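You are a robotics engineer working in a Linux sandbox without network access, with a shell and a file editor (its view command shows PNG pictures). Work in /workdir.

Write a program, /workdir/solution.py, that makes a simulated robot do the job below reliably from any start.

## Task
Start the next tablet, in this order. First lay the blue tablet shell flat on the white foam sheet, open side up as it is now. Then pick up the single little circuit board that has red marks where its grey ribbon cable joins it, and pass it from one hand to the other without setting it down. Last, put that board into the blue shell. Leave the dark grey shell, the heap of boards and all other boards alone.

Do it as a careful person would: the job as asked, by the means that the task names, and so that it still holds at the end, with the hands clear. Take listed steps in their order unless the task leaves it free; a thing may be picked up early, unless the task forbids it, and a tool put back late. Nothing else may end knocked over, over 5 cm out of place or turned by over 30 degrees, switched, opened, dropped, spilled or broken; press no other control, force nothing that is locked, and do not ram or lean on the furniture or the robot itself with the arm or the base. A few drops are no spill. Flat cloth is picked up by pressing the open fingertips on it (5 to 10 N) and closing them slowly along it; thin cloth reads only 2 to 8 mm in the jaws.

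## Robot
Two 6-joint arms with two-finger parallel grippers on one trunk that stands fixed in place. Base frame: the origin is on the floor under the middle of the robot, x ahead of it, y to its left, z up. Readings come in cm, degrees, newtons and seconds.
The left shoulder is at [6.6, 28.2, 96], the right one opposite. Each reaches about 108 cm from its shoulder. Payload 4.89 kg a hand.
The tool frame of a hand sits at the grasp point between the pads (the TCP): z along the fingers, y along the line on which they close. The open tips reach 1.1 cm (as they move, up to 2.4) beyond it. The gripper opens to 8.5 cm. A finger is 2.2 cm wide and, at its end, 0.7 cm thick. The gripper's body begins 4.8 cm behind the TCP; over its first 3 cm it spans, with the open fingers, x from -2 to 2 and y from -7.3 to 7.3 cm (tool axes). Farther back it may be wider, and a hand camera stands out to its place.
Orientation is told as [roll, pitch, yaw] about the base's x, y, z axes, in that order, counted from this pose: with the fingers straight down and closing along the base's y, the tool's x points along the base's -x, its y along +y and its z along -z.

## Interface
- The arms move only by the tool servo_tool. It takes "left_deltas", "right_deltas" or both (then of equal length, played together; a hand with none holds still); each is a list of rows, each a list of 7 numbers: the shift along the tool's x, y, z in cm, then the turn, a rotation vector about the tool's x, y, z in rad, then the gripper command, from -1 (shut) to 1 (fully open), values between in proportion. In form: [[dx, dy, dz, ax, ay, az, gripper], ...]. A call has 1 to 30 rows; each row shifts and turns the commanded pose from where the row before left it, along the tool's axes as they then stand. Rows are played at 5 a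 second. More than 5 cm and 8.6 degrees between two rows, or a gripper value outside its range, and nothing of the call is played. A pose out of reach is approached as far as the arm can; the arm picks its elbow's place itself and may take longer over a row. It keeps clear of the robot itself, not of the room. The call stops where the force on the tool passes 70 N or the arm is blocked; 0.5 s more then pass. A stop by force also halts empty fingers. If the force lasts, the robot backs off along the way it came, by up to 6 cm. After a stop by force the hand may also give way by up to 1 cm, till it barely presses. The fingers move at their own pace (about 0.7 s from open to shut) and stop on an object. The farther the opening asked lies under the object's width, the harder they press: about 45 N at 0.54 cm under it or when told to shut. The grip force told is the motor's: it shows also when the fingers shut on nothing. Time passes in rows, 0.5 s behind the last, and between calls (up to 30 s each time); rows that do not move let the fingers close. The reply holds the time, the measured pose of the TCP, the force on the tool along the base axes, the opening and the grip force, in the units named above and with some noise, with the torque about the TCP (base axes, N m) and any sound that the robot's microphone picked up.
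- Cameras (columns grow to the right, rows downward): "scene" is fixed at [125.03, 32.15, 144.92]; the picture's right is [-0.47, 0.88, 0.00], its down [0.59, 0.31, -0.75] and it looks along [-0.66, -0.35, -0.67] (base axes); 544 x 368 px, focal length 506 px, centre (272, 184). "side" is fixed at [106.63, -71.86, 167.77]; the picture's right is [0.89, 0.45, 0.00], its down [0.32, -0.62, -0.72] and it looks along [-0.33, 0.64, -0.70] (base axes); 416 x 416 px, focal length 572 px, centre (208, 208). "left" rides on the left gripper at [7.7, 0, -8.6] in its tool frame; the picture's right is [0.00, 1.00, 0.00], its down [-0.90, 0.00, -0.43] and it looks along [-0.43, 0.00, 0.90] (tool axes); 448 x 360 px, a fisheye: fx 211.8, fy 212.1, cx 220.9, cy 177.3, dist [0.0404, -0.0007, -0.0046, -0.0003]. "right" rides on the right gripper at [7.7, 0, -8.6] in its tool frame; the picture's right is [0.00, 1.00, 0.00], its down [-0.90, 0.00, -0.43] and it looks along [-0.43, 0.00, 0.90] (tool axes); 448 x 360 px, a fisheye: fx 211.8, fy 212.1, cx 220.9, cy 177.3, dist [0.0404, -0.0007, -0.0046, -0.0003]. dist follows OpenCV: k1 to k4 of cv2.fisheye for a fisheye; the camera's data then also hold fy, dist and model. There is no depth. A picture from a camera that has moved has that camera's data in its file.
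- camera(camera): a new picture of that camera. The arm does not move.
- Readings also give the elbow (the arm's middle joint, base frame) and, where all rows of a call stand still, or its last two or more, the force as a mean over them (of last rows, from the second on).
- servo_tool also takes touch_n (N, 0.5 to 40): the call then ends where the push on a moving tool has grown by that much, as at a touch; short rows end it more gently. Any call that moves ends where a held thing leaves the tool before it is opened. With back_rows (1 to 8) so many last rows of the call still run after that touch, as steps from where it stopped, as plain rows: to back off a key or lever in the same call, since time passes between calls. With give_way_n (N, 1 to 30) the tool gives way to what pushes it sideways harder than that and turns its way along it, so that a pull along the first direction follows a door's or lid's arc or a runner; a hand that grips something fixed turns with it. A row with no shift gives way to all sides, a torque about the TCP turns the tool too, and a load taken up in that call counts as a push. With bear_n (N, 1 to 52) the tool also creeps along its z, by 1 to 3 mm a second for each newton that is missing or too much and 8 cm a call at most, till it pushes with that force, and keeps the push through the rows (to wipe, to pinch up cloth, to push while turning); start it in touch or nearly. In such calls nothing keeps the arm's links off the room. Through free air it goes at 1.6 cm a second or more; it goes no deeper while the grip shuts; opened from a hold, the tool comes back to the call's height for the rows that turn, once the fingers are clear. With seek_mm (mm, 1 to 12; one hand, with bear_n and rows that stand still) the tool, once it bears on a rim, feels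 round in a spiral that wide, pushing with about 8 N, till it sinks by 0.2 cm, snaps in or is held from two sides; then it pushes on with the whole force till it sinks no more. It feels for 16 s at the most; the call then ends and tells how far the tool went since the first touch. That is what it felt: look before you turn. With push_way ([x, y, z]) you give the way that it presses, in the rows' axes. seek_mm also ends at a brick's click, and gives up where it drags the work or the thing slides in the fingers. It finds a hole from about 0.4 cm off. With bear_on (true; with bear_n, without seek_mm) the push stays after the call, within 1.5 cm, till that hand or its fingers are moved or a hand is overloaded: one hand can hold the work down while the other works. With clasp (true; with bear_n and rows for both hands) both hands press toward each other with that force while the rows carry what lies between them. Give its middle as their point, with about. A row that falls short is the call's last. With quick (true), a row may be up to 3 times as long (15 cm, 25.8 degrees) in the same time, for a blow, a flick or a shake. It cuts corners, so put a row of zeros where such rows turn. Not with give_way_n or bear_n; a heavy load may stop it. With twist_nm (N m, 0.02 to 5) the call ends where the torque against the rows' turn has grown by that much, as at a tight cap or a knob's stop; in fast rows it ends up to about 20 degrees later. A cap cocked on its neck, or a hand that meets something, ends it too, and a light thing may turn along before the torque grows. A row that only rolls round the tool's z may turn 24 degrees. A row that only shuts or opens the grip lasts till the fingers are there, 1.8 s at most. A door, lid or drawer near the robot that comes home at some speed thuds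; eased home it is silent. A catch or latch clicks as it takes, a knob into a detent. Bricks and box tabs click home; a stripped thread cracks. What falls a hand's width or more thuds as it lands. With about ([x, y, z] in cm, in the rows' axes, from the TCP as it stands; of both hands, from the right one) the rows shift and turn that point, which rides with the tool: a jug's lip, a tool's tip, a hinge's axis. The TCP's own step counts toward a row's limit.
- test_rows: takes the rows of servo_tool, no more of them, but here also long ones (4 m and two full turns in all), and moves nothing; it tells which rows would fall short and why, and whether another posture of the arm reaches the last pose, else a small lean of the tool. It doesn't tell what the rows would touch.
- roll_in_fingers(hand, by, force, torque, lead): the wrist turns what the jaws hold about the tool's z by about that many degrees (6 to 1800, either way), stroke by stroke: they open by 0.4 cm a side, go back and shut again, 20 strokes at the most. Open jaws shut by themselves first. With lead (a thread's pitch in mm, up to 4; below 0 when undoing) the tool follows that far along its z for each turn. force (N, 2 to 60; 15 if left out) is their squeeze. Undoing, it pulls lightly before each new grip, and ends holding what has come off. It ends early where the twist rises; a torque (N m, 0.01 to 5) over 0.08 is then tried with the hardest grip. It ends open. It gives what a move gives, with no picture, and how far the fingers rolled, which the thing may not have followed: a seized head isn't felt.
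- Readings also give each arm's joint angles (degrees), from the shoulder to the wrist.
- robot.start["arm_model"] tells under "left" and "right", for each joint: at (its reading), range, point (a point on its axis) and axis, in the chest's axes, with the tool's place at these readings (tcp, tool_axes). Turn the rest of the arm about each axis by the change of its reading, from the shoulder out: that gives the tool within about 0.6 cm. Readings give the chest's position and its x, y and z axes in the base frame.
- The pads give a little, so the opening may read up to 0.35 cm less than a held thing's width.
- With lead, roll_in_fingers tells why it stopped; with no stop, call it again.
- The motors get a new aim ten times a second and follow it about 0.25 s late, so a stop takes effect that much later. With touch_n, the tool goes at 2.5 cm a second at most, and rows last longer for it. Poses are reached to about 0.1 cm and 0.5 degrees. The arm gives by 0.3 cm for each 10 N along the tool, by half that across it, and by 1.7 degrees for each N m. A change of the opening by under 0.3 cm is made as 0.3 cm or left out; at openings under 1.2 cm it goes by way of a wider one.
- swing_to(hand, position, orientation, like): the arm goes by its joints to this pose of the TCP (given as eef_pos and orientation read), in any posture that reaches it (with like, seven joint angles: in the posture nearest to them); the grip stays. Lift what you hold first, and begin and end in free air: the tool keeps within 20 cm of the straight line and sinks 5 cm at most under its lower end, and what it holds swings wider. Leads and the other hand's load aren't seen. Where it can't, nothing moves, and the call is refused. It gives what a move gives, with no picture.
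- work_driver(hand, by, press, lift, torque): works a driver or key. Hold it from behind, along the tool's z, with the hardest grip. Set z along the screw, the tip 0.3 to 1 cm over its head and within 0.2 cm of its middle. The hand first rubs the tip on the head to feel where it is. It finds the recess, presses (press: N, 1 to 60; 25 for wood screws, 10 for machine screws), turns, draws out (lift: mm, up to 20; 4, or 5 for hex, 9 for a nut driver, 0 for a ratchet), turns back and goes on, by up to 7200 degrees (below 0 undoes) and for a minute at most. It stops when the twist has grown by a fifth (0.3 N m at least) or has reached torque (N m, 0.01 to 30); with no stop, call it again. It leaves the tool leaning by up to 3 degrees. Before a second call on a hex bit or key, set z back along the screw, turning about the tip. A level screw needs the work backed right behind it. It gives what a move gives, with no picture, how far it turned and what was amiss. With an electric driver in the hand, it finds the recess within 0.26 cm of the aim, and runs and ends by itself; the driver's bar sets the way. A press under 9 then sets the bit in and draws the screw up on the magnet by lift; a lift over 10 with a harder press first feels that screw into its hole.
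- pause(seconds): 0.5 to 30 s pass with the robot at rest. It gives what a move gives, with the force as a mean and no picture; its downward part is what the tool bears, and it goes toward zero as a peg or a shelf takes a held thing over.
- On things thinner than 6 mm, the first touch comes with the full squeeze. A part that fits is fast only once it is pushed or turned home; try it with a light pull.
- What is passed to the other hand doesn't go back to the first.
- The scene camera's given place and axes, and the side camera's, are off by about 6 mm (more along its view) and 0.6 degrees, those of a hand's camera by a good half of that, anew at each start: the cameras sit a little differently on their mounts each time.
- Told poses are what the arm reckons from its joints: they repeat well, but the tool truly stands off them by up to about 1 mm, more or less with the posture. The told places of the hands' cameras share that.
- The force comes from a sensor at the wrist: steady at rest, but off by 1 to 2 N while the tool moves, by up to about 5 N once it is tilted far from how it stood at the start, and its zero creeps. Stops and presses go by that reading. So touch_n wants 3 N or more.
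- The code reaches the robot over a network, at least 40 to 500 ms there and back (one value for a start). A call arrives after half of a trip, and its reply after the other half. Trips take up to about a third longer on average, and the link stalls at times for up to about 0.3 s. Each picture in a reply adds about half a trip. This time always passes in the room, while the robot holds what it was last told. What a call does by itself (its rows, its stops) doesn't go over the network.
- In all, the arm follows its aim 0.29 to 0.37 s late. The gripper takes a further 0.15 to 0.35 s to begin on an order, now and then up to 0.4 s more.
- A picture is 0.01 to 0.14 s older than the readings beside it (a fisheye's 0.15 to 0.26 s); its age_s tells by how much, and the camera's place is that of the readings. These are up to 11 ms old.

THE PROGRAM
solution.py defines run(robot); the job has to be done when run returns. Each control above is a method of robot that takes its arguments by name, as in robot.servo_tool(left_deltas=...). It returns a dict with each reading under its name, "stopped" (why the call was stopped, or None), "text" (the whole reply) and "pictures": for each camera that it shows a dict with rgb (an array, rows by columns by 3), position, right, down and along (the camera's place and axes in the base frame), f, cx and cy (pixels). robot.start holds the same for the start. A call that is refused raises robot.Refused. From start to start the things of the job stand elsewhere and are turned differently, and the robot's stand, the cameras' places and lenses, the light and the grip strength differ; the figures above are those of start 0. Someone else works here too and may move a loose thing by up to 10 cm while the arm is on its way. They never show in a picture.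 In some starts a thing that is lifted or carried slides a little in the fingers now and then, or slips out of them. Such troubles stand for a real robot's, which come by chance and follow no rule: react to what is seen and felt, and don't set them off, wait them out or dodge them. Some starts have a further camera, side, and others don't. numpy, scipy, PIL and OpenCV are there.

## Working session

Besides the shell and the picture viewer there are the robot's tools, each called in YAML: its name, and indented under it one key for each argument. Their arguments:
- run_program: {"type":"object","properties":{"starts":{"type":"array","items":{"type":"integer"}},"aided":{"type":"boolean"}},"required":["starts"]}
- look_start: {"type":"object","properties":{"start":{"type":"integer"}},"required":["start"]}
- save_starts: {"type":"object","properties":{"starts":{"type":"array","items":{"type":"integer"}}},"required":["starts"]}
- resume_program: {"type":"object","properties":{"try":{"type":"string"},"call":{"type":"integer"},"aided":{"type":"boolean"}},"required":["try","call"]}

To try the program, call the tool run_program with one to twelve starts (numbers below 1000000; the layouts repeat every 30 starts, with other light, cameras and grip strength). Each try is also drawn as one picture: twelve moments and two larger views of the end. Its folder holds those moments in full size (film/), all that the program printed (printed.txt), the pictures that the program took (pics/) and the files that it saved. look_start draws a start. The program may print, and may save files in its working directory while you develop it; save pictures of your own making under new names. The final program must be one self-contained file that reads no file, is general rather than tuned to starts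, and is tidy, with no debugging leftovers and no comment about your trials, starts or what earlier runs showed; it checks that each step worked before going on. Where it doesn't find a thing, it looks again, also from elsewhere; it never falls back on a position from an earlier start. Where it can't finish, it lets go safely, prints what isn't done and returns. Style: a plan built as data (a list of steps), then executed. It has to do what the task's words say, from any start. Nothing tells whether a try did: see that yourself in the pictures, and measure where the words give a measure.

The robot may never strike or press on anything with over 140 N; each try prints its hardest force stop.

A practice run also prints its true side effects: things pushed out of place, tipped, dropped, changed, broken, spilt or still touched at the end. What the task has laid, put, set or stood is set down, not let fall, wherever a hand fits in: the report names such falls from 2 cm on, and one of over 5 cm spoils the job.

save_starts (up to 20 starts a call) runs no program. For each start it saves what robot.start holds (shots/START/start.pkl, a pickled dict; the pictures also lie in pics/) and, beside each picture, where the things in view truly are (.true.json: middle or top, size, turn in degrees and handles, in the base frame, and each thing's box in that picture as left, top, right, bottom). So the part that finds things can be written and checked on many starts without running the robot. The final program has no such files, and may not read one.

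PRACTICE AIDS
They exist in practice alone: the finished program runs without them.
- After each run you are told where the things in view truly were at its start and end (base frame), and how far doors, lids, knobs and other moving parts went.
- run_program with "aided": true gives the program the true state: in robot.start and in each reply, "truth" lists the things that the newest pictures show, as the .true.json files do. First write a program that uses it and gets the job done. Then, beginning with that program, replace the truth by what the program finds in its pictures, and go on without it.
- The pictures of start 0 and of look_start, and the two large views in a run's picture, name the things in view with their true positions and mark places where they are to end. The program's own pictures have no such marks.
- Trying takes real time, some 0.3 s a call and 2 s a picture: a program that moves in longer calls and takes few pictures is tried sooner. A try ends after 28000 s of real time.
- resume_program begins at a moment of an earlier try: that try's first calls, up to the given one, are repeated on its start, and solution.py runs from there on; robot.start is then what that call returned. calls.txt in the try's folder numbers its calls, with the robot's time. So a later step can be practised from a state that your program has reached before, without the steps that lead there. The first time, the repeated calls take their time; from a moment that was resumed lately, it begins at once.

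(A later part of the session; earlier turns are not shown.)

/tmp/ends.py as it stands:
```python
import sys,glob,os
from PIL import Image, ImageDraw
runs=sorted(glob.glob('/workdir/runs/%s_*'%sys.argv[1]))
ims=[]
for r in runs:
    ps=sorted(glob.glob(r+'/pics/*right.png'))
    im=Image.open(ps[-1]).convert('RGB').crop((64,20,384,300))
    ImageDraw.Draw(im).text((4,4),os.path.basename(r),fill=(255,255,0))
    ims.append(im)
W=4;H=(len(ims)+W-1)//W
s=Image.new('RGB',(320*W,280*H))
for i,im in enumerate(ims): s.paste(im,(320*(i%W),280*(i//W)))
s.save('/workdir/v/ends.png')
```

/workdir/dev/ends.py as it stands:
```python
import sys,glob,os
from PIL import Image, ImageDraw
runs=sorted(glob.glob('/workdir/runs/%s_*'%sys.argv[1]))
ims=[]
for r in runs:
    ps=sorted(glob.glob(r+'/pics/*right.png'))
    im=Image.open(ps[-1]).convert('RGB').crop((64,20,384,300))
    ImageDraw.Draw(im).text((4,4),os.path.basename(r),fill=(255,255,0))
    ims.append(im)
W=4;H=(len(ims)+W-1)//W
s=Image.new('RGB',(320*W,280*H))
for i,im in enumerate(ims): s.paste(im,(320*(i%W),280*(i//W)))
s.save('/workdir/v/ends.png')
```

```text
truly, at the start (base frame, cm): tablet shell middle [88.8, 9.4, 76.4], turned 104.0 degrees; foam sheet middle [102.1, -13.3, 76.0], its own corners [[86.8, -3.6, 76.1], [88.9, -22.3, 76.1], [117.4, -23.0, 75.8], [115.3, -4.2, 75.8]], 100% lying open; returned board middle [77.0, -16.0, 79.4], turned 90.0 degrees; screw shaker middle [74.0, 28.5, 77.5], turned -70.0 degrees; ribbon cable middle [77.0, -11.4, 79.2], turned to 2.0 degrees (shut 0.0, open 120.0); sponge middle [77.0, -16.0, 77.6]; earth cord middle [75.8, -24.7, 76.2]; ribbon cable middle [77.0, -4.9, 78.5], turned to 8.3 degrees (shut 0.0, open 120.0); strap snap middle [85.2, -23.2, 77.0], turned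 134.0 degrees; emergency stop middle [98.1, 36.5, 84.6], slid to 0.0 (shut 0.0, open 0.6); steel bracket middle [79.9, -52.4, 96.6], turned -115.0 degrees; wrist strap middle [87.8, -25.9, 77.1], its own corners [[85.4, -23.7, 76.1], [85.7, -23.4, 76.1], [85.7, -23.4, 78.2], [85.5, -23.7, 78.2]], 17% lying open; belt stop button middle [97.5, 44.7, 82.2], slid to -0.0 (shut 0.0, open 0.4); tweezer leg middle [76.5, -57.4, 96.9], turned to -0.0 degrees (shut 0.0, open 3.0); ribbon cable middle [85.4, -38.8, 77.5], turned to -8.6 degrees (shut 0.0, open 120.0); tweezers middle [76.8, -57.4, 96.9], turned -56.0 degrees
truly, at the end (base frame, cm): tablet shell middle [102.2, -13.3, 76.5], turned 91.0 degrees; foam sheet middle [102.1, -13.3, 76.0], its own corners [[86.8, -3.6, 76.1], [88.9, -22.4, 76.1], [117.4, -23.0, 75.8], [115.3, -4.2, 75.8]], 100% lying open; returned board middle [94.7, -15.9, 76.6], turned 33.0 degrees; screw shaker middle [74.0, 28.5, 77.5], turned -70.0 degrees; earth cord middle [75.8, -24.7, 76.2]; sponge middle [77.0, -15.8, 77.6]; tweezers middle [76.8, -57.4, 96.9], turned -56.0 degrees
truly, parts that move: ribbon cable turns from 0 (shut) to 120 (open) degrees: 2 at the start, 2 to 2.3 on the way, 2.3 at the end; ribbon cable turns from 0 (shut) to 120 (open) degrees: 8.3 at the start, 8.3 to 8.8 on the way, 8.8 at the end; emergency stop slides from 0 (shut) to 6 (open) mm: 0 at the start, 0 to 0 on the way, 0 at the end; belt stop button slides from 0 (shut) to 4 (open) mm: -0 at the start, -0 to -0 on the way, -0 at the end; tweezer leg turns from 0 (shut) to 3 (open) degrees: -0 at the start, -0 to -0 on the way, -0 at the end; ribbon cable turns from 0 (shut) to 120 (open) degrees: -8.6 at the start, -8.6 to -8.6 on the way,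 -8.6 at the end; belt start button slides from 0 (shut) to 4 (open) mm: -0 at the start, -0 to -0 on the way, -0 at the end; belt speed dial turns from 0 (shut) to 90 (open) degrees: 0 at the start, 0 to 0 on the way, 0 at the end
Done: the shell lies on the foam, and the board, passed from hand to hand, lies in the shell.

start 608: the program ran to its end; ended at 193 s after 86 calls; force stops 0; side effects: none; picture: runs/035_start608/film.png
truly, at the start (base frame, cm): tablet shell middle [85.9, 13.3, 76.4], turned 66.0 degrees; foam sheet middle [97.1, -8.3, 76.0], its own corners [[81.8, 1.4, 76.1], [83.9, -17.3, 76.1], [112.4, -18.0, 75.8], [110.3, 0.8, 75.8]], 100% lying open; returned board middle [72.0, -11.0, 79.4], turned 90.0 degrees; earth cord middle [70.8, -19.7, 76.2]; sponge middle [72.0, -11.0, 77.6]; ribbon cable middle [72.0, -6.4, 79.2], turned to 2.0 degrees (shut 0.0, open 120.0); ribbon cable middle [72.0, 0.1, 78.5], turned to 8.3 degrees (shut 0.0, open 120.0); strap snap middle [80.2, -18.2, 77.0], turned 134.0 degrees; screw shaker middle [69.0, 33.5, 77.5], turned -70.0 degrees; steel bracket middle [74.9, -47.4, 96.6], turned -115.0 degrees; wrist strap middle [82.8, -20.9, 77.1], its own corners [[80.4, -18.7, 76.1], [80.7, -18.4, 76.1], [80.7, -18.4, 78.2], [80.5, -18.7, 78.2]], 17% lying open; ribbon cable middle [77.4, -37.6, 76.7], turned to -0.7 degrees (shut 0.0, open 120.0); tweezer leg middle [71.5, -52.4, 96.9], turned to -0.0 degrees (shut 0.0, open 3.0); ribbon cable middle [80.4, -33.8, 77.5], turned to -8.6 degrees (shut 0.0, open 120.0); ribbon cable middle [78.6, -35.8, 76.1], turned to -0.9 degrees (shut 0.0, open 120.0); ribbon cable middle [77.2, -38.6, 76.1], turned to -0.4 degrees (shut 0.0,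 open 120.0)
truly, at the end (base frame, cm): tablet shell middle [97.0, -8.1, 76.5], turned 89.0 degrees; foam sheet middle [97.1, -8.3, 76.0], its own corners [[81.8, 1.4, 76.1], [83.9, -17.3, 76.1], [112.4, -18.0, 75.8], [110.3, 0.8, 75.8]], 100% lying open; returned board middle [92.3, -9.1, 76.4], turned 15.0 degrees; steel bracket middle [74.9, -47.4, 96.6], turned -115.0 degrees; screw shaker middle [69.0, 33.5, 77.5], turned -70.0 degrees; tweezer leg middle [71.5, -52.4, 96.9], turned to -0.0 degrees (shut 0.0, open 3.0); tweezers middle [71.8, -52.4, 96.9], turned -56.0 degrees; earth cord middle [70.8, -19.7, 76.2]; sponge middle [72.0, -10.8, 77.6]; ribbon cable middle [77.4, -37.6, 76.7], turned to -0.7 degrees (shut 0.0, open 120.0); cover tray middle [74.0, -58.2, 94.4], turned 91.0 degrees; ribbon cable middle [77.2, -38.6, 76.1], turned to -0.4 degrees (shut 0.0, open 120.0); ribbon cable middle [80.4, -33.8, 77.5], turned to -8.6 degrees (shut 0.0, open 120.0); strap snap middle [80.2, -18.2, 77.0], turned 134.0 degrees; ribbon cable middle [78.6, -35.8, 76.1], turned to -0.9 degrees (shut 0.0, open 120.0); ribbon cable middle [79.1, -37.9, 76.8], turned to -3.1 degrees (shut 0.0, open 120.0)
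truly, parts that move: ribbon cable turns from 0 (shut) to 120 (open) degrees: 2 at the start, 2 to 2 on the way, 2 at the end; ribbon cable turns from 0 (shut) to 120 (open) degrees: 8.3 at the start, 8.3 to 8.7 on the way, 8.7 at the end; ribbon cable turns from 0 (shut) to 120 (open) degrees: -0.7 at the start, -0.7 to -0.7 on the way, -0.7 at the end; tweezer leg turns from 0 (shut) to 3 (open) degrees: -0 at the start, -0 to -0 on the way, -0 at the end; ribbon cable turns from 0 (shut) to 120 (open) degrees: -8.6 at the start, -8.6 to -8.6 on the way, -8.6 at the end; ribbon cable turns from 0 (shut) to 120 (open) degrees: -0.9 at the start, -0.9 to -0.9 on the way, -0.9 at the end; ribbon cable turns from 0 (shut) to 120 (open) degrees: -0.4 at the start, -0.4 to -0.4 on the way, -0.4 at the end; emergency stop slides from 0 (shut) to 6 (open) mm: 0 at the start, 0 to 0 on the way, 0 at the end
Done: the shell lies on the foam, and the board, passed from hand to hand, lies in the shell.

start 609: the program ran to its end; ended at 189 s after 87 calls; force stops 0; side effects: none; picture: runs/035_start609/film.png
truly, at the start (base frame, cm): tablet shell middle [62.9, 16.6, 76.4], turned -17.0 degrees; foam sheet middle [92.1, -3.3, 76.0], its own corners [[76.8, 6.4, 76.1], [78.9, -12.3, 76.1], [107.4, -13.0, 75.8], [105.3, 5.8, 75.8]], 100% lying open; returned board middle [67.0, -6.0, 79.4], turned 90.0 degrees; sponge middle [67.0, -6.0, 77.6]; earth cord middle [65.8, -14.7, 76.2]; ribbon cable middle [67.0, -1.4, 79.2], turned to 2.0 degrees (shut 0.0, open 120.0); ribbon cable middle [67.0, 5.1, 78.5], turned to 8.3 degrees (shut 0.0, open 120.0); screw shaker middle [64.0, 38.5, 77.5], turned -70.0 degrees; strap snap middle [75.2,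 -13.2, 77.0], turned 134.0 degrees; wrist strap middle [77.8, -15.9, 77.1], its own corners [[75.4, -13.7, 76.1], [75.7, -13.4, 76.1], [75.7, -13.4, 78.2], [75.5, -13.7, 78.2]], 17% lying open; steel bracket middle [69.9, -42.4, 96.6], turned -115.0 degrees; ribbon cable middle [75.4, -28.8, 77.5], turned to -8.6 degrees (shut 0.0, open 120.0); ribbon cable middle [72.4, -32.6, 76.7], turned to -0.7 degrees (shut 0.0, open 120.0); ribbon cable middle [73.6, -30.8, 76.1], turned to -0.9 degrees (shut 0.0, open 120.0); ribbon cable middle [76.9, -28.9, 76.2], turned to 0.5 degrees (shut 0.0, open 120.0); ribbon cable middle [72.2, -33.6, 76.1], turned to -0.4 degrees (shut 0.0, open 120.0)
truly, at the end (base frame, cm): tablet shell middle [92.2, -3.3, 76.5], turned -90.0 degrees; foam sheet middle [92.1, -3.3, 76.0], its own corners [[76.8, 6.4, 76.1], [78.9, -12.4, 76.1], [107.4, -12.9, 75.8], [105.3, 5.8, 75.8]], 100% lying open; returned board middle [88.0, -4.4, 76.5], turned 17.0 degrees; tweezer leg middle [66.5, -47.4, 96.9], turned to -0.0 degrees (shut 0.0, open 3.0); tweezers middle [66.8, -47.4, 96.9], turned -56.0 degrees; screw shaker middle [64.0, 38.5, 77.5], turned -70.0 degrees; cover tray middle [69.0, -53.2, 94.4], turned 91.0 degrees; earth cord middle [65.8, -14.7, 76.2]; foam tray middle [69.4, -53.6, 90.3], turned -89.0 degrees; ribbon cable middle [72.4, -32.6, 76.7], turned to -0.7 degrees (shut 0.0, open 120.0); ribbon cable middle [72.2, -33.6, 76.1], turned to -0.4 degrees (shut 0.0, open 120.0); ribbon cable middle [75.4, -28.8, 77.5], turned to -8.6 degrees (shut 0.0, open 120.0); ribbon cable middle [73.7, -33.8, 76.8], turned to -2.8 degrees (shut 0.0, open 120.0); ribbon cable middle [73.6, -30.8, 76.1], turned to -0.9 degrees (shut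 0.0, open 120.0); ribbon cable middle [74.1, -32.9, 76.8], turned to -3.1 degrees (shut 0.0, open 120.0); sponge middle [67.0, -5.7, 77.6]
truly, parts that move: ribbon cable turns from 0 (shut) to 120 (open) degrees: 2 at the start, 2 to 2 on the way, 2 at the end; ribbon cable turns from 0 (shut) to 120 (open) degrees: 8.3 at the start, 8.3 to 8.7 on the way, 8.7 at the end; ribbon cable turns from 0 (shut) to 120 (open) degrees: -8.6 at the start, -8.6 to -8.6 on the way, -8.6 at the end; ribbon cable turns from 0 (shut) to 120 (open) degrees: -0.7 at the start, -0.7 to -0.7 on the way, -0.7 at the end; ribbon cable turns from 0 (shut) to 120 (open) degrees: -0.9 at the start, -0.9 to -0.9 on the way, -0.9 at the end; ribbon cable turns from 0 (shut) to 120 (open) degrees: 0.5 at the start, 0.5 to 0.5 on the way, 0.5 at the end; ribbon cable turns from 0 (shut) to 120 (open) degrees: -0.4 at the start, -0.4 to -0.4 on the way, -0.4 at the end; tweezer leg turns from 0 (shut) to 3 (open) degrees: -0 at the start, -0 to -0 on the way, -0 at the end
Done: the shell lies on the foam, and the board, passed from hand to hand, lies in the shell.

start 610: the program ran to its end; ended at 180 s after 86 calls; force stops 0; side effects: none; picture: runs/035_start610/film.png
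truly, at the start (base frame, cm): tablet shell middle [79.2, 16.1, 76.4], turned -82.0 degrees; foam sheet middle [97.1, -8.3, 76.0], its own corners [[81.8, 1.4, 76.1], [83.9, -17.3, 76.1], [112.4, -18.0, 75.8], [110.3, 0.8, 75.8]], 100% lying open; returned board middle [72.0, -11.0, 79.4], turned 90.0 degrees; screw shaker middle [69.0, 33.5, 77.5], turned -70.0 degrees; emergency stop middle [93.1, 41.5, 84.6], slid to 0.0 (shut 0.0, open 0.6); belt stop button middle [92.5, 49.7, 82.2], slid to -0.0 (shut 0.0, open 0.4); ribbon cable middle [72.0, -6.4, 79.2], turned to 2.0 degrees (shut 0.0, open 120.0); sponge middle [72.0, -11.0, 77.6]; belt start button middle [92.5, 54.7, 82.2], slid to -0.0 (shut 0.0, open 0.4); earth cord middle [70.8, -19.7, 76.2]; belt speed dial middle [98.9, 48.5, 82.5], turned to 0.0 degrees (shut 0.0, open 90.0); ribbon cable middle [72.0, 0.1, 78.5], turned to 8.3 degrees (shut 0.0, open 120.0); belt mains switch middle [98.9, 54.7, 82.5], turned to 90.0 degrees (shut 0.0, open 90.0); strap snap middle [80.2, -18.2, 77.0], turned 134.0 degrees; steel bracket middle [74.9, -47.4, 96.6], turned -115.0 degrees; wrist strap middle [82.8, -20.9, 77.1], its own corners [[80.4, -18.7, 76.1], [80.7, -18.4, 76.1], [80.7, -18.4, 78.2], [80.5, -18.7, 78.2]], 17% lying open
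truly, at the end (base frame, cm): tablet shell middle [97.0, -8.1, 76.5], turned -89.0 degrees; foam sheet middle [97.1, -8.3, 76.0], its own corners [[81.8, 1.4, 76.1], [83.9, -17.3, 76.1], [112.4, -18.0, 75.8], [110.3, 0.8, 75.8]], 100% lying open; returned board middle [92.8, -9.2, 76.5], turned 16.0 degrees; screw shaker middle [69.0, 33.5, 77.5], turned -70.0 degrees; tweezers middle [71.8, -52.4, 96.9], turned -56.0 degrees; earth cord middle [70.8, -19.7, 76.2]; sponge middle [72.0, -11.2, 77.6]; ribbon cable middle [77.4, -37.6, 76.7], turned to -0.7 degrees (shut 0.0, open 120.0); cover tray middle [74.0, -58.2, 94.4], turned 91.0 degrees; ribbon cable middle [77.2, -38.6, 76.1], turned to -0.4 degrees (shut 0.0, open 120.0); ribbon cable middle [80.4, -33.8, 77.5], turned to -8.6 degrees (shut 0.0, open 120.0); strap snap middle [80.2, -18.2, 77.0], turned 134.0 degrees; ribbon cable middle [78.6, -35.8, 76.1], turned to -0.9 degrees (shut 0.0, open 120.0); ribbon cable middle [79.1, -37.9, 76.8], turned to -3.1 degrees (shut 0.0, open 120.0); ribbon cable middle [78.7, -38.8, 76.8], turned to -2.8 degrees (shut 0.0, open 120.0); ribbon cable middle [80.2, -38.4, 77.0], turned to 0.9 degrees (shut 0.0, open 120.0)
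truly, parts that move: emergency stop slides from 0 (shut) to 6 (open) mm: 0 at the start, 0 to 0 on the way, 0 at the end; belt stop button slides from 0 (shut) to 4 (open) mm: -0 at the start, -0 to -0 on the way, -0 at the end; ribbon cable turns from 0 (shut) to 120 (open) degrees: 2 at the start, -5.3 to 2.2 on the way, -5.3 at the end; belt start button slides from 0 (shut) to 4 (open) mm: -0 at the start, -0 to -0 on the way, -0 at the end; belt speed dial turns from 0 (shut) to 90 (open) degrees: 0 at the start, 0 to 0 on the way, 0 at the end; ribbon cable turns from 0 (shut) to 120 (open) degrees: 8.3 at the start, 8.3 to 8.8 on the way, 8.8 at the end; belt mains switch turns from 0 (shut) to 90 (open) degrees: 90 at the start, 90 to 90 on the way, 90 at the end; tweezer leg turns from 0 (shut) to 3 (open) degrees: -0 at the start, -0 to -0 on the way, -0 at the end
Done: the shell lies on the foam, and the board, passed from hand to hand, lies in the shell.

start 611: the program ran to its end; ended at 304 s after 133 calls; force stops 0; side effects: none; picture: runs/035_start611/film.png
truly, at the start (base frame, cm): tablet shell middle [71.3, 3.3, 76.4], turned 176.0 degrees; foam sheet middle [97.1, -13.3, 76.0], its own corners [[81.8, -3.6, 76.1], [83.9, -22.3, 76.1], [112.4, -22.9, 75.8], [110.3, -4.2, 75.8]], 100% lying open; returned board middle [72.0, -16.0, 79.4], turned 90.0 degrees; steel bracket middle [74.9, -52.4, 96.6], turned -115.0 degrees; earth cord middle [70.8, -24.7, 76.2]; tweezer leg middle [71.5, -57.4, 96.9], turned to -0.0 degrees (shut 0.0, open 3.0); sponge middle [72.0, -16.0, 77.6]; screw shaker middle [69.0, 28.5, 77.5], turned -70.0 degrees; ribbon cable middle [72.0, -11.4, 79.2], turned to 2.0 degrees (shut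 0.0, open 120.0); tweezers middle [71.8, -57.3, 96.9], turned -56.0 degrees; strap snap middle [80.2, -23.1, 77.0], turned 134.0 degrees; ribbon cable middle [77.4, -42.6, 76.7], turned to -0.7 degrees (shut 0.0, open 120.0); ribbon cable middle [80.4, -38.8, 77.5], turned to -8.6 degrees (shut 0.0, open 120.0); ribbon cable middle [78.7, -40.8, 76.1], turned to -0.9 degrees (shut 0.0, open 120.0); ribbon cable middle [77.2, -43.6, 76.1], turned to -0.4 degrees (shut 0.0, open 120.0); ribbon cable middle [72.0, -4.9, 78.5], turned to 8.3 degrees (shut 0.0, open 120.0)
truly, at the end (base frame, cm): tablet shell middle [97.2, -13.1, 76.5], turned -89.0 degrees; foam sheet middle [97.1, -13.3, 76.0], its own corners [[81.8, -3.6, 76.1], [83.9, -22.3, 76.1], [112.4, -22.9, 75.8], [110.3, -4.2, 75.8]], 100% lying open; returned board middle [93.1, -14.3, 76.5], turned 14.0 degrees; screw shaker middle [69.0, 28.5, 77.5], turned -70.0 degrees; earth cord middle [70.8, -24.7, 76.2]; sponge middle [72.0, -16.2, 77.6]; steel bracket middle [74.9, -52.4, 96.6], turned -115.0 degrees; tweezer leg middle [71.5, -57.4, 96.9], turned to -0.0 degrees (shut 0.0, open 3.0); tweezers middle [71.8, -57.3, 96.9], turned -56.0 degrees; strap snap middle [80.2, -23.1, 77.0], turned 134.0 degrees; ribbon cable middle [77.4, -42.6, 76.7], turned to -0.7 degrees (shut 0.0, open 120.0); ribbon cable middle [80.4, -38.8, 77.5], turned to -8.6 degrees (shut 0.0, open 120.0); wrist strap middle [82.8, -25.9, 77.1], its own corners [[80.5, -23.6, 76.1], [80.7, -23.4, 76.1], [80.7, -23.4, 78.2], [80.5, -23.7, 78.2]], 17% lying open; ribbon cable middle [78.7, -40.8, 76.1], turned to -0.9 degrees (shut 0.0, open 120.0); ribbon cable middle [77.2, -43.6, 76.1], turned to -0.4 degrees (shut 0.0, open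 120.0); ribbon cable middle [79.1, -42.8, 76.8], turned to -3.1 degrees (shut 0.0, open 120.0)
truly, parts that move: tweezer leg turns from 0 (shut) to 3 (open) degrees: -0 at the start, -0 to -0 on the way, -0 at the end; ribbon cable turns from 0 (shut) to 120 (open) degrees: 2 at the start, 2 to 2.2 on the way, 2.2 at the end; ribbon cable turns from 0 (shut) to 120 (open) degrees: -0.7 at the start, -0.7 to -0.7 on the way, -0.7 at the end; ribbon cable turns from 0 (shut) to 120 (open) degrees: -8.6 at the start, -8.6 to -8.6 on the way, -8.6 at the end; ribbon cable turns from 0 (shut) to 120 (open) degrees: -0.9 at the start, -0.9 to -0.9 on the way, -0.9 at the end; ribbon cable turns from 0 (shut) to 120 (open) degrees: -0.4 at the start, -0.4 to -0.4 on the way, -0.4 at the end; ribbon cable turns from 0 (shut) to 120 (open) degrees: 8.3 at the start, 8.3 to 8.7 on the way, 8.7 at the end; emergency stop slides from 0 (shut) to 6 (open) mm: 0 at the start, 0 to 0 on the way, 0 at the end
Trying to lay the shell on the foam: the right arm stopped: stopped in row 22 (right hand): the held thing left the tool; the commanded pose is now the measured one.
Trying to lay the shell on the foam: the right arm stopped: stopped in row 4 (right hand): the held thing left the tool; the commanded pose is now the measured one.
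Done: the shell lies on the foam, and the board, passed from hand to hand, lies in the shell.

start 612: the program ran to its end; ended at 186 s after 87 calls; force stops 0; side effects: none; picture: runs/035_start612/film.png
truly, at the start (base frame, cm): tablet shell middle [64.7, 5.1, 76.4], turned 157.0 degrees; foam sheet middle [92.1, -13.3, 76.0], its own corners [[76.8, -3.6, 76.1], [78.9, -22.3, 76.1], [107.4, -23.0, 75.8], [105.3, -4.2, 75.8]], 100% lying open; returned board middle [67.0, -16.0, 79.4], turned 90.0 degrees; steel bracket middle [69.9, -52.4, 96.6], turned -115.0 degrees; earth cord middle [65.8, -24.7, 76.2]; sponge middle [67.0, -16.0, 77.6]; ribbon cable middle [67.0, -11.4, 79.2], turned to 2.0 degrees (shut 0.0, open 120.0); screw shaker middle [64.0, 28.5, 77.5], turned -70.0 degrees; tweezer leg middle [66.5, -57.4, 96.9], turned to -0.0 degrees (shut 0.0, open 3.0); strap snap middle [75.2, -23.2, 77.0], turned 134.0 degrees; wrist strap middle [77.8, -25.9, 77.1], its own corners [[75.4, -23.7, 76.1], [75.7, -23.4, 76.1], [75.7, -23.4, 78.2], [75.5, -23.7, 78.2]], 17% lying open; tweezers middle [66.8, -57.4, 96.9], turned -56.0 degrees; ribbon cable middle [75.4, -38.8, 77.5], turned to -8.6 degrees (shut 0.0, open 120.0); ribbon cable middle [72.4, -42.6, 76.7], turned to -0.7 degrees (shut 0.0, open 120.0); ribbon cable middle [73.6, -40.8, 76.1], turned to -0.9 degrees (shut 0.0, open 120.0); ribbon cable middle [74.1, -42.9, 76.8], turned to -3.1 degrees (shut 0.0, open 120.0)
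truly, at the end (base frame, cm): tablet shell middle [92.1, -13.3, 76.5], turned 90.0 degrees; foam sheet middle [92.1, -13.3, 76.0], its own corners [[76.8, -3.6, 76.1], [78.9, -22.3, 76.1], [107.4, -23.0, 75.8], [105.3, -4.2, 75.8]], 100% lying open; returned board middle [87.4, -14.3, 76.5], turned 17.0 degrees; screw shaker middle [64.0, 28.5, 77.5], turned -70.0 degrees; earth cord middle [65.8, -24.7, 76.2]; sponge middle [67.0, -15.9, 77.6]; tweezer leg middle [66.5, -57.4, 96.9], turned to -0.0 degrees (shut 0.0, open 3.0); tweezers middle [66.8, -57.4, 96.9], turned -56.0 degrees; strap snap middle [75.2, -23.2, 77.0], turned 134.0 degrees; wrist strap middle [77.8, -25.9, 77.1], its own corners [[75.4, -23.7, 76.1], [75.7, -23.4, 76.1], [75.7, -23.4, 78.2], [75.5, -23.7, 78.2]], 17% lying open; ribbon cable middle [75.4, -38.8, 77.5], turned to -8.6 degrees (shut 0.0, open 120.0); ribbon cable middle [72.4, -42.6, 76.7], turned to -0.7 degrees (shut 0.0, open 120.0); ribbon cable middle [73.6, -40.8, 76.1], turned to -0.9 degrees (shut 0.0, open 120.0); ribbon cable middle [72.2, -43.6, 76.1], turned to -0.4 degrees (shut 0.0, open 120.0); ribbon cable middle [74.1, -42.9, 76.8], turned to -3.1 degrees (shut 0.0, open 120.0); ribbon cable middle [73.7, -43.8, 76.8], turned to -2.8 degrees (shut 0.0, open 120.0)
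truly, parts that move: ribbon cable turns from 0 (shut) to 120 (open) degrees: 2 at the start, 2 to 2 on the way, 2 at the end; tweezer leg turns from 0 (shut) to 3 (open) degrees: -0 at the start, -0 to -0 on the way, -0 at the end; ribbon cable turns from 0 (shut) to 120 (open) degrees: -8.6 at the start, -8.6 to -8.6 on the way, -8.6 at the end; ribbon cable turns from 0 (shut) to 120 (open) degrees: -0.7 at the start, -0.7 to -0.7 on the way, -0.7 at the end; ribbon cable turns from 0 (shut) to 120 (open) degrees: -0.9 at the start, -0.9 to -0.9 on the way, -0.9 at the end; ribbon cable turns from 0 (shut) to 120 (open) degrees: -3.1 at the start, -3.1 to -3.1 on the way, -3.1 at the end; ribbon cable turns from 0 (shut) to 120 (open) degrees: 8.3 at the start, 8.3 to 8.8 on the way, 8.8 at the end; emergency stop slides from 0 (shut) to 6 (open) mm: 0 at the start, 0 to 0 on the way, 0 at the end
Done: the shell lies on the foam, and the board, passed from hand to hand, lies in the shell.

start 613: the program ran to its end; ended at 197 s after 87 calls; force stops 0; side effects: none; picture: runs/035_start613/film.png
truly, at the start (base frame, cm): tablet shell middle [77.4, 9.4, 76.4], turned -87.0 degrees; foam sheet middle [102.1, -8.3, 76.0], its own corners [[86.8, 1.4, 76.1], [88.9, -17.3, 76.1], [117.4, -18.0, 75.8], [115.3, 0.8, 75.8]], 100% lying open; returned board middle [77.0, -11.0, 79.4], turned 90.0 degrees; earth cord middle [75.8, -19.7, 76.2]; sponge middle [77.0, -11.0, 77.6]; ribbon cable middle [77.0, -6.4, 79.2], turned to 2.0 degrees (shut 0.0, open 120.0); tweezer leg middle [76.5, -52.4, 96.9], turned to -0.0 degrees (shut 0.0, open 3.0); screw shaker middle [74.0, 33.5, 77.5], turned -70.0 degrees; tweezers middle [76.8,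 -52.4, 96.9], turned -56.0 degrees; strap snap middle [85.2, -18.2, 77.0], turned 134.0 degrees; ribbon cable middle [82.4, -37.6, 76.7], turned to -0.7 degrees (shut 0.0, open 120.0); ribbon cable middle [85.4, -33.8, 77.5], turned to -8.6 degrees (shut 0.0, open 120.0); ribbon cable middle [77.0, 0.1, 78.5], turned to 8.3 degrees (shut 0.0, open 120.0); wrist strap middle [87.8, -20.9, 77.1], its own corners [[85.4, -18.7, 76.1], [85.7, -18.4, 76.1], [85.7, -18.4, 78.2], [85.5, -18.7, 78.2]], 17% lying open; ribbon cable middle [83.6, -35.8, 76.1], turned to -0.9 degrees (shut 0.0, open 120.0); ribbon cable middle [82.2, -38.6, 76.1], turned to -0.4 degrees (shut 0.0, open 120.0)
truly, at the end (base frame, cm): tablet shell middle [101.9, -8.2, 76.5], turned -89.0 degrees; foam sheet middle [102.1, -8.3, 76.0], its own corners [[86.8, 1.4, 76.1], [88.9, -17.3, 76.1], [117.4, -18.0, 75.8], [115.3, 0.8, 75.8]], 100% lying open; returned board middle [95.8, -9.3, 76.5], turned 22.0 degrees; screw shaker middle [74.0, 33.5, 77.5], turned -70.0 degrees; tweezer leg middle [76.5, -52.4, 96.9], turned to -0.0 degrees (shut 0.0, open 3.0); tweezers middle [76.8, -52.4, 96.9], turned -56.0 degrees; earth cord middle [75.8, -19.7, 76.2]; sponge middle [77.0, -10.8, 77.6]; cover tray middle [79.0, -58.2, 94.4], turned 91.0 degrees; ribbon cable middle [82.4, -37.6, 76.7], turned to -0.7 degrees (shut 0.0, open 120.0)
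truly, parts that move: ribbon cable turns from 0 (shut) to 120 (open) degrees: 2 at the start, 2 to 2 on the way, 2 at the end; tweezer leg turns from 0 (shut) to 3 (open) degrees: -0 at the start, -0 to -0 on the way, -0 at the end; ribbon cable turns from 0 (shut) to 120 (open) degrees: -0.7 at the start, -0.7 to -0.7 on the way, -0.7 at the end; ribbon cable turns from 0 (shut) to 120 (open) degrees: -8.6 at the start, -8.6 to -8.6 on the way, -8.6 at the end; ribbon cable turns from 0 (shut) to 120 (open) degrees: 8.3 at the start, 8.3 to 8.7 on the way, 8.7 at the end; ribbon cable turns from 0 (shut) to 120 (open) degrees: -0.9 at the start, -0.9 to -0.9 on the way, -0.9 at the end; ribbon cable turns from 0 (shut) to 120 (open) degrees: -0.4 at the start, -0.4 to -0.4 on the way, -0.4 at the end; ribbon cable turns from 0 (shut) to 120 (open) degrees: 2 at the start, -0.7 to 2 on the way, -0.7 at the end
Done: the shell lies on the foam, and the board, passed from hand to hand, lies in the shell.

start 614: the program ran to its end; ended at 196 s after 87 calls; force stops 0; side effects: none; picture: runs/035_start614/film.png
truly, at the start (base frame, cm): tablet shell middle [64.3, 9.4, 76.4], turned -15.0 degrees; foam sheet middle [92.1, -8.3, 76.0], its own corners [[76.8, 1.4, 76.1], [78.9, -17.3, 76.1], [107.4, -18.0, 75.8], [105.3, 0.8, 75.8]], 100% lying open; returned board middle [67.0, -11.0, 79.4], turned 90.0 degrees; ribbon cable middle [67.0, -6.4, 79.2], turned to 2.0 degrees (shut 0.0, open 120.0); sponge middle [67.0, -11.0, 77.6]; earth cord middle [65.8, -19.7, 76.2]; screw shaker middle [64.0, 33.5, 77.5], turned -70.0 degrees; ribbon cable middle [67.0, 0.1, 78.5], turned to 8.3 degrees (shut 0.0, open 120.0); strap snap middle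 [75.2, -18.2, 77.0], turned 134.0 degrees; steel bracket middle [69.9, -47.4, 96.6], turned -115.0 degrees; wrist strap middle [77.8, -20.9, 77.1], its own corners [[75.4, -18.7, 76.1], [75.7, -18.4, 76.1], [75.7, -18.4, 78.2], [75.5, -18.7, 78.2]], 17% lying open; tweezer leg middle [66.5, -52.4, 96.9], turned to -0.0 degrees (shut 0.0, open 3.0); ribbon cable middle [75.4, -33.8, 77.5], turned to -8.6 degrees (shut 0.0, open 120.0); emergency stop middle [88.1, 41.5, 84.6], slid to 0.0 (shut 0.0, open 0.6); tweezers middle [66.8, -52.4, 96.9], turned -56.0 degrees; ribbon cable middle [72.4, -37.6, 76.7], turned to -0.7 degrees (shut 0.0, open 120.0)
truly, at the end (base frame, cm): tablet shell middle [92.0, -8.3, 76.5], turned -90.0 degrees; foam sheet middle [92.1, -8.3, 76.0], its own corners [[76.8, 1.4, 76.1], [78.9, -17.3, 76.1], [107.4, -18.0, 75.8], [105.3, 0.8, 75.8]], 100% lying open; returned board middle [87.9, -9.3, 76.5], turned 15.0 degrees; screw shaker middle [64.0, 33.5, 77.5], turned -70.0 degrees; earth cord middle [65.8, -19.7, 76.2]; sponge middle [67.0, -10.8, 77.6]; ribbon cable middle [72.4, -37.6, 76.7], turned to -0.7 degrees (shut 0.0, open 120.0); cover tray middle [69.0, -58.2, 94.4], turned 91.0 degrees; ribbon cable middle [75.4, -33.8, 77.5], turned to -8.6 degrees (shut 0.0, open 120.0); strap snap middle [75.2, -18.2, 77.0], turned 134.0 degrees; ribbon cable middle [72.2, -38.6, 76.1], turned to -0.4 degrees (shut 0.0, open 120.0); ribbon cable middle [73.6, -35.8, 76.1], turned to -0.9 degrees (shut 0.0, open 120.0); ribbon cable middle [74.1, -37.9, 76.8], turned to -3.1 degrees (shut 0.0, open 120.0); ribbon cable middle [73.7, -38.8, 76.8], turned to -2.8 degrees (shut 0.0, open 120.0); ribbon cable middle [75.7, -38.2, 77.3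], turned to 0.8 degrees (shut 0.0, open 120.0); ribbon cable middle [75.2, -38.4, 77.0], turned to 0.9 degrees (shut 0.0, open 120.0)
truly, parts that move: ribbon cable turns from 0 (shut) to 120 (open) degrees: 2 at the start, 2 to 2 on the way, 2 at the end; ribbon cable turns from 0 (shut) to 120 (open) degrees: 8.3 at the start, 8.3 to 8.7 on the way, 8.7 at the end; tweezer leg turns from 0 (shut) to 3 (open) degrees: -0 at the start, -0 to -0 on the way, -0 at the end; ribbon cable turns from 0 (shut) to 120 (open) degrees: -8.6 at the start, -8.6 to -8.6 on the way, -8.6 at the end; emergency stop slides from 0 (shut) to 6 (open) mm: 0 at the start, 0 to 0 on the way, 0 at the end; ribbon cable turns from 0 (shut) to 120 (open) degrees: -0.7 at the start, -0.7 to -0.7 on the way, -0.7 at the end; ribbon cable turns from 0 (shut) to 120 (open) degrees: -0.4 at the start, -0.4 to -0.4 on the way, -0.4 at the end; ribbon cable turns from 0 (shut) to 120 (open) degrees: -0.9 at the start, -0.9 to -0.9 on the way, -0.9 at the end
Done: the shell lies on the foam, and the board, passed from hand to hand, lies in the shell.

start 615: the program ran to its end; ended at 179 s after 86 calls; force stops 0; side effects: none; picture: runs/035_start615/film.png
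truly, at the start (base frame, cm): tablet shell middle [80.6, 15.6, 76.4], turned 91.0 degrees; foam sheet middle [102.1, -8.3, 76.0], its own corners [[86.8, 1.4, 76.1], [88.9, -17.3, 76.1], [117.4, -18.0, 75.8], [115.3, 0.8, 75.8]], 100% lying open; returned board middle [77.0, -11.0, 79.4], turned 90.0 degrees; screw shaker middle [74.0, 33.5, 77.5], turned -70.0 degrees; ribbon cable middle [77.0, -6.4, 79.2], turned to 2.0 degrees (shut 0.0, open 120.0); sponge middle [77.0, -11.0, 77.6]; earth cord middle [75.8, -19.7, 76.2]; ribbon cable middle [77.0, 0.1, 78.5], turned to 8.3 degrees (shut 0.0, open 120.0); emergency stop middle [98.1, 41.5, 84.6], slid to 0.0 (shut 0.0, open 0.6); belt stop button middle [97.5, 49.7, 82.2], slid to -0.0 (shut 0.0, open 0.4); strap snap middle [85.2, -18.2, 77.0], turned 134.0 degrees; belt start button middle [97.5, 54.7, 82.2], slid to -0.0 (shut 0.0, open 0.4); wrist strap middle [87.8, -20.9, 77.1], its own corners [[85.4, -18.7, 76.1], [85.7, -18.4, 76.1], [85.7, -18.4, 78.2], [85.5, -18.7, 78.2]], 17% lying open; belt speed dial middle [103.9, 48.5, 82.5], turned to 0.0 degrees (shut 0.0, open 90.0)
truly, at the end (base frame, cm): tablet shell middle [102.4, -8.0, 76.5], turned 91.0 degrees; foam sheet middle [102.1, -8.3, 76.0], its own corners [[86.8, 1.4, 76.1], [88.9, -17.3, 76.1], [117.4, -18.0, 75.8], [115.3, 0.8, 75.8]], 100% lying open; returned board middle [96.2, -9.2, 76.6], turned 24.0 degrees; screw shaker middle [74.0, 33.5, 77.5], turned -70.0 degrees; earth cord middle [75.8, -19.7, 76.2]; sponge middle [77.0, -11.3, 77.6]; cover tray middle [79.0, -58.2, 94.4], turned 91.0 degrees
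truly, parts that move: ribbon cable turns from 0 (shut) to 120 (open) degrees: 2 at the start, 2 to 2 on the way, 2 at the end; ribbon cable turns from 0 (shut) to 120 (open) degrees: 8.3 at the start, 8.3 to 8.7 on the way, 8.7 at the end; emergency stop slides from 0 (shut) to 6 (open) mm: 0 at the start, 0 to 0 on the way, 0 at the end; belt stop button slides from 0 (shut) to 4 (open) mm: -0 at the start, -0 to -0 on the way, -0 at the end; belt start button slides from 0 (shut) to 4 (open) mm: -0 at the start, -0 to -0 on the way, -0 at the end; belt speed dial turns from 0 (shut) to 90 (open) degrees: 0 at the start, 0 to 0 on the way, 0 at the end; tweezer leg turns from 0 (shut) to 3 (open) degrees: -0 at the start, -0 to -0 on the way, -0 at the end; ribbon cable turns from 0 (shut) to 120 (open) degrees: 2 at the start, 0.5 to 2 on the way, 0.5 at the end
Done: the shell lies on the foam, and the board, passed from hand to hand, lies in the shell.
```

```bash
cd /workdir && python3 dev/ends.py 035
```

```text
(no output)
```

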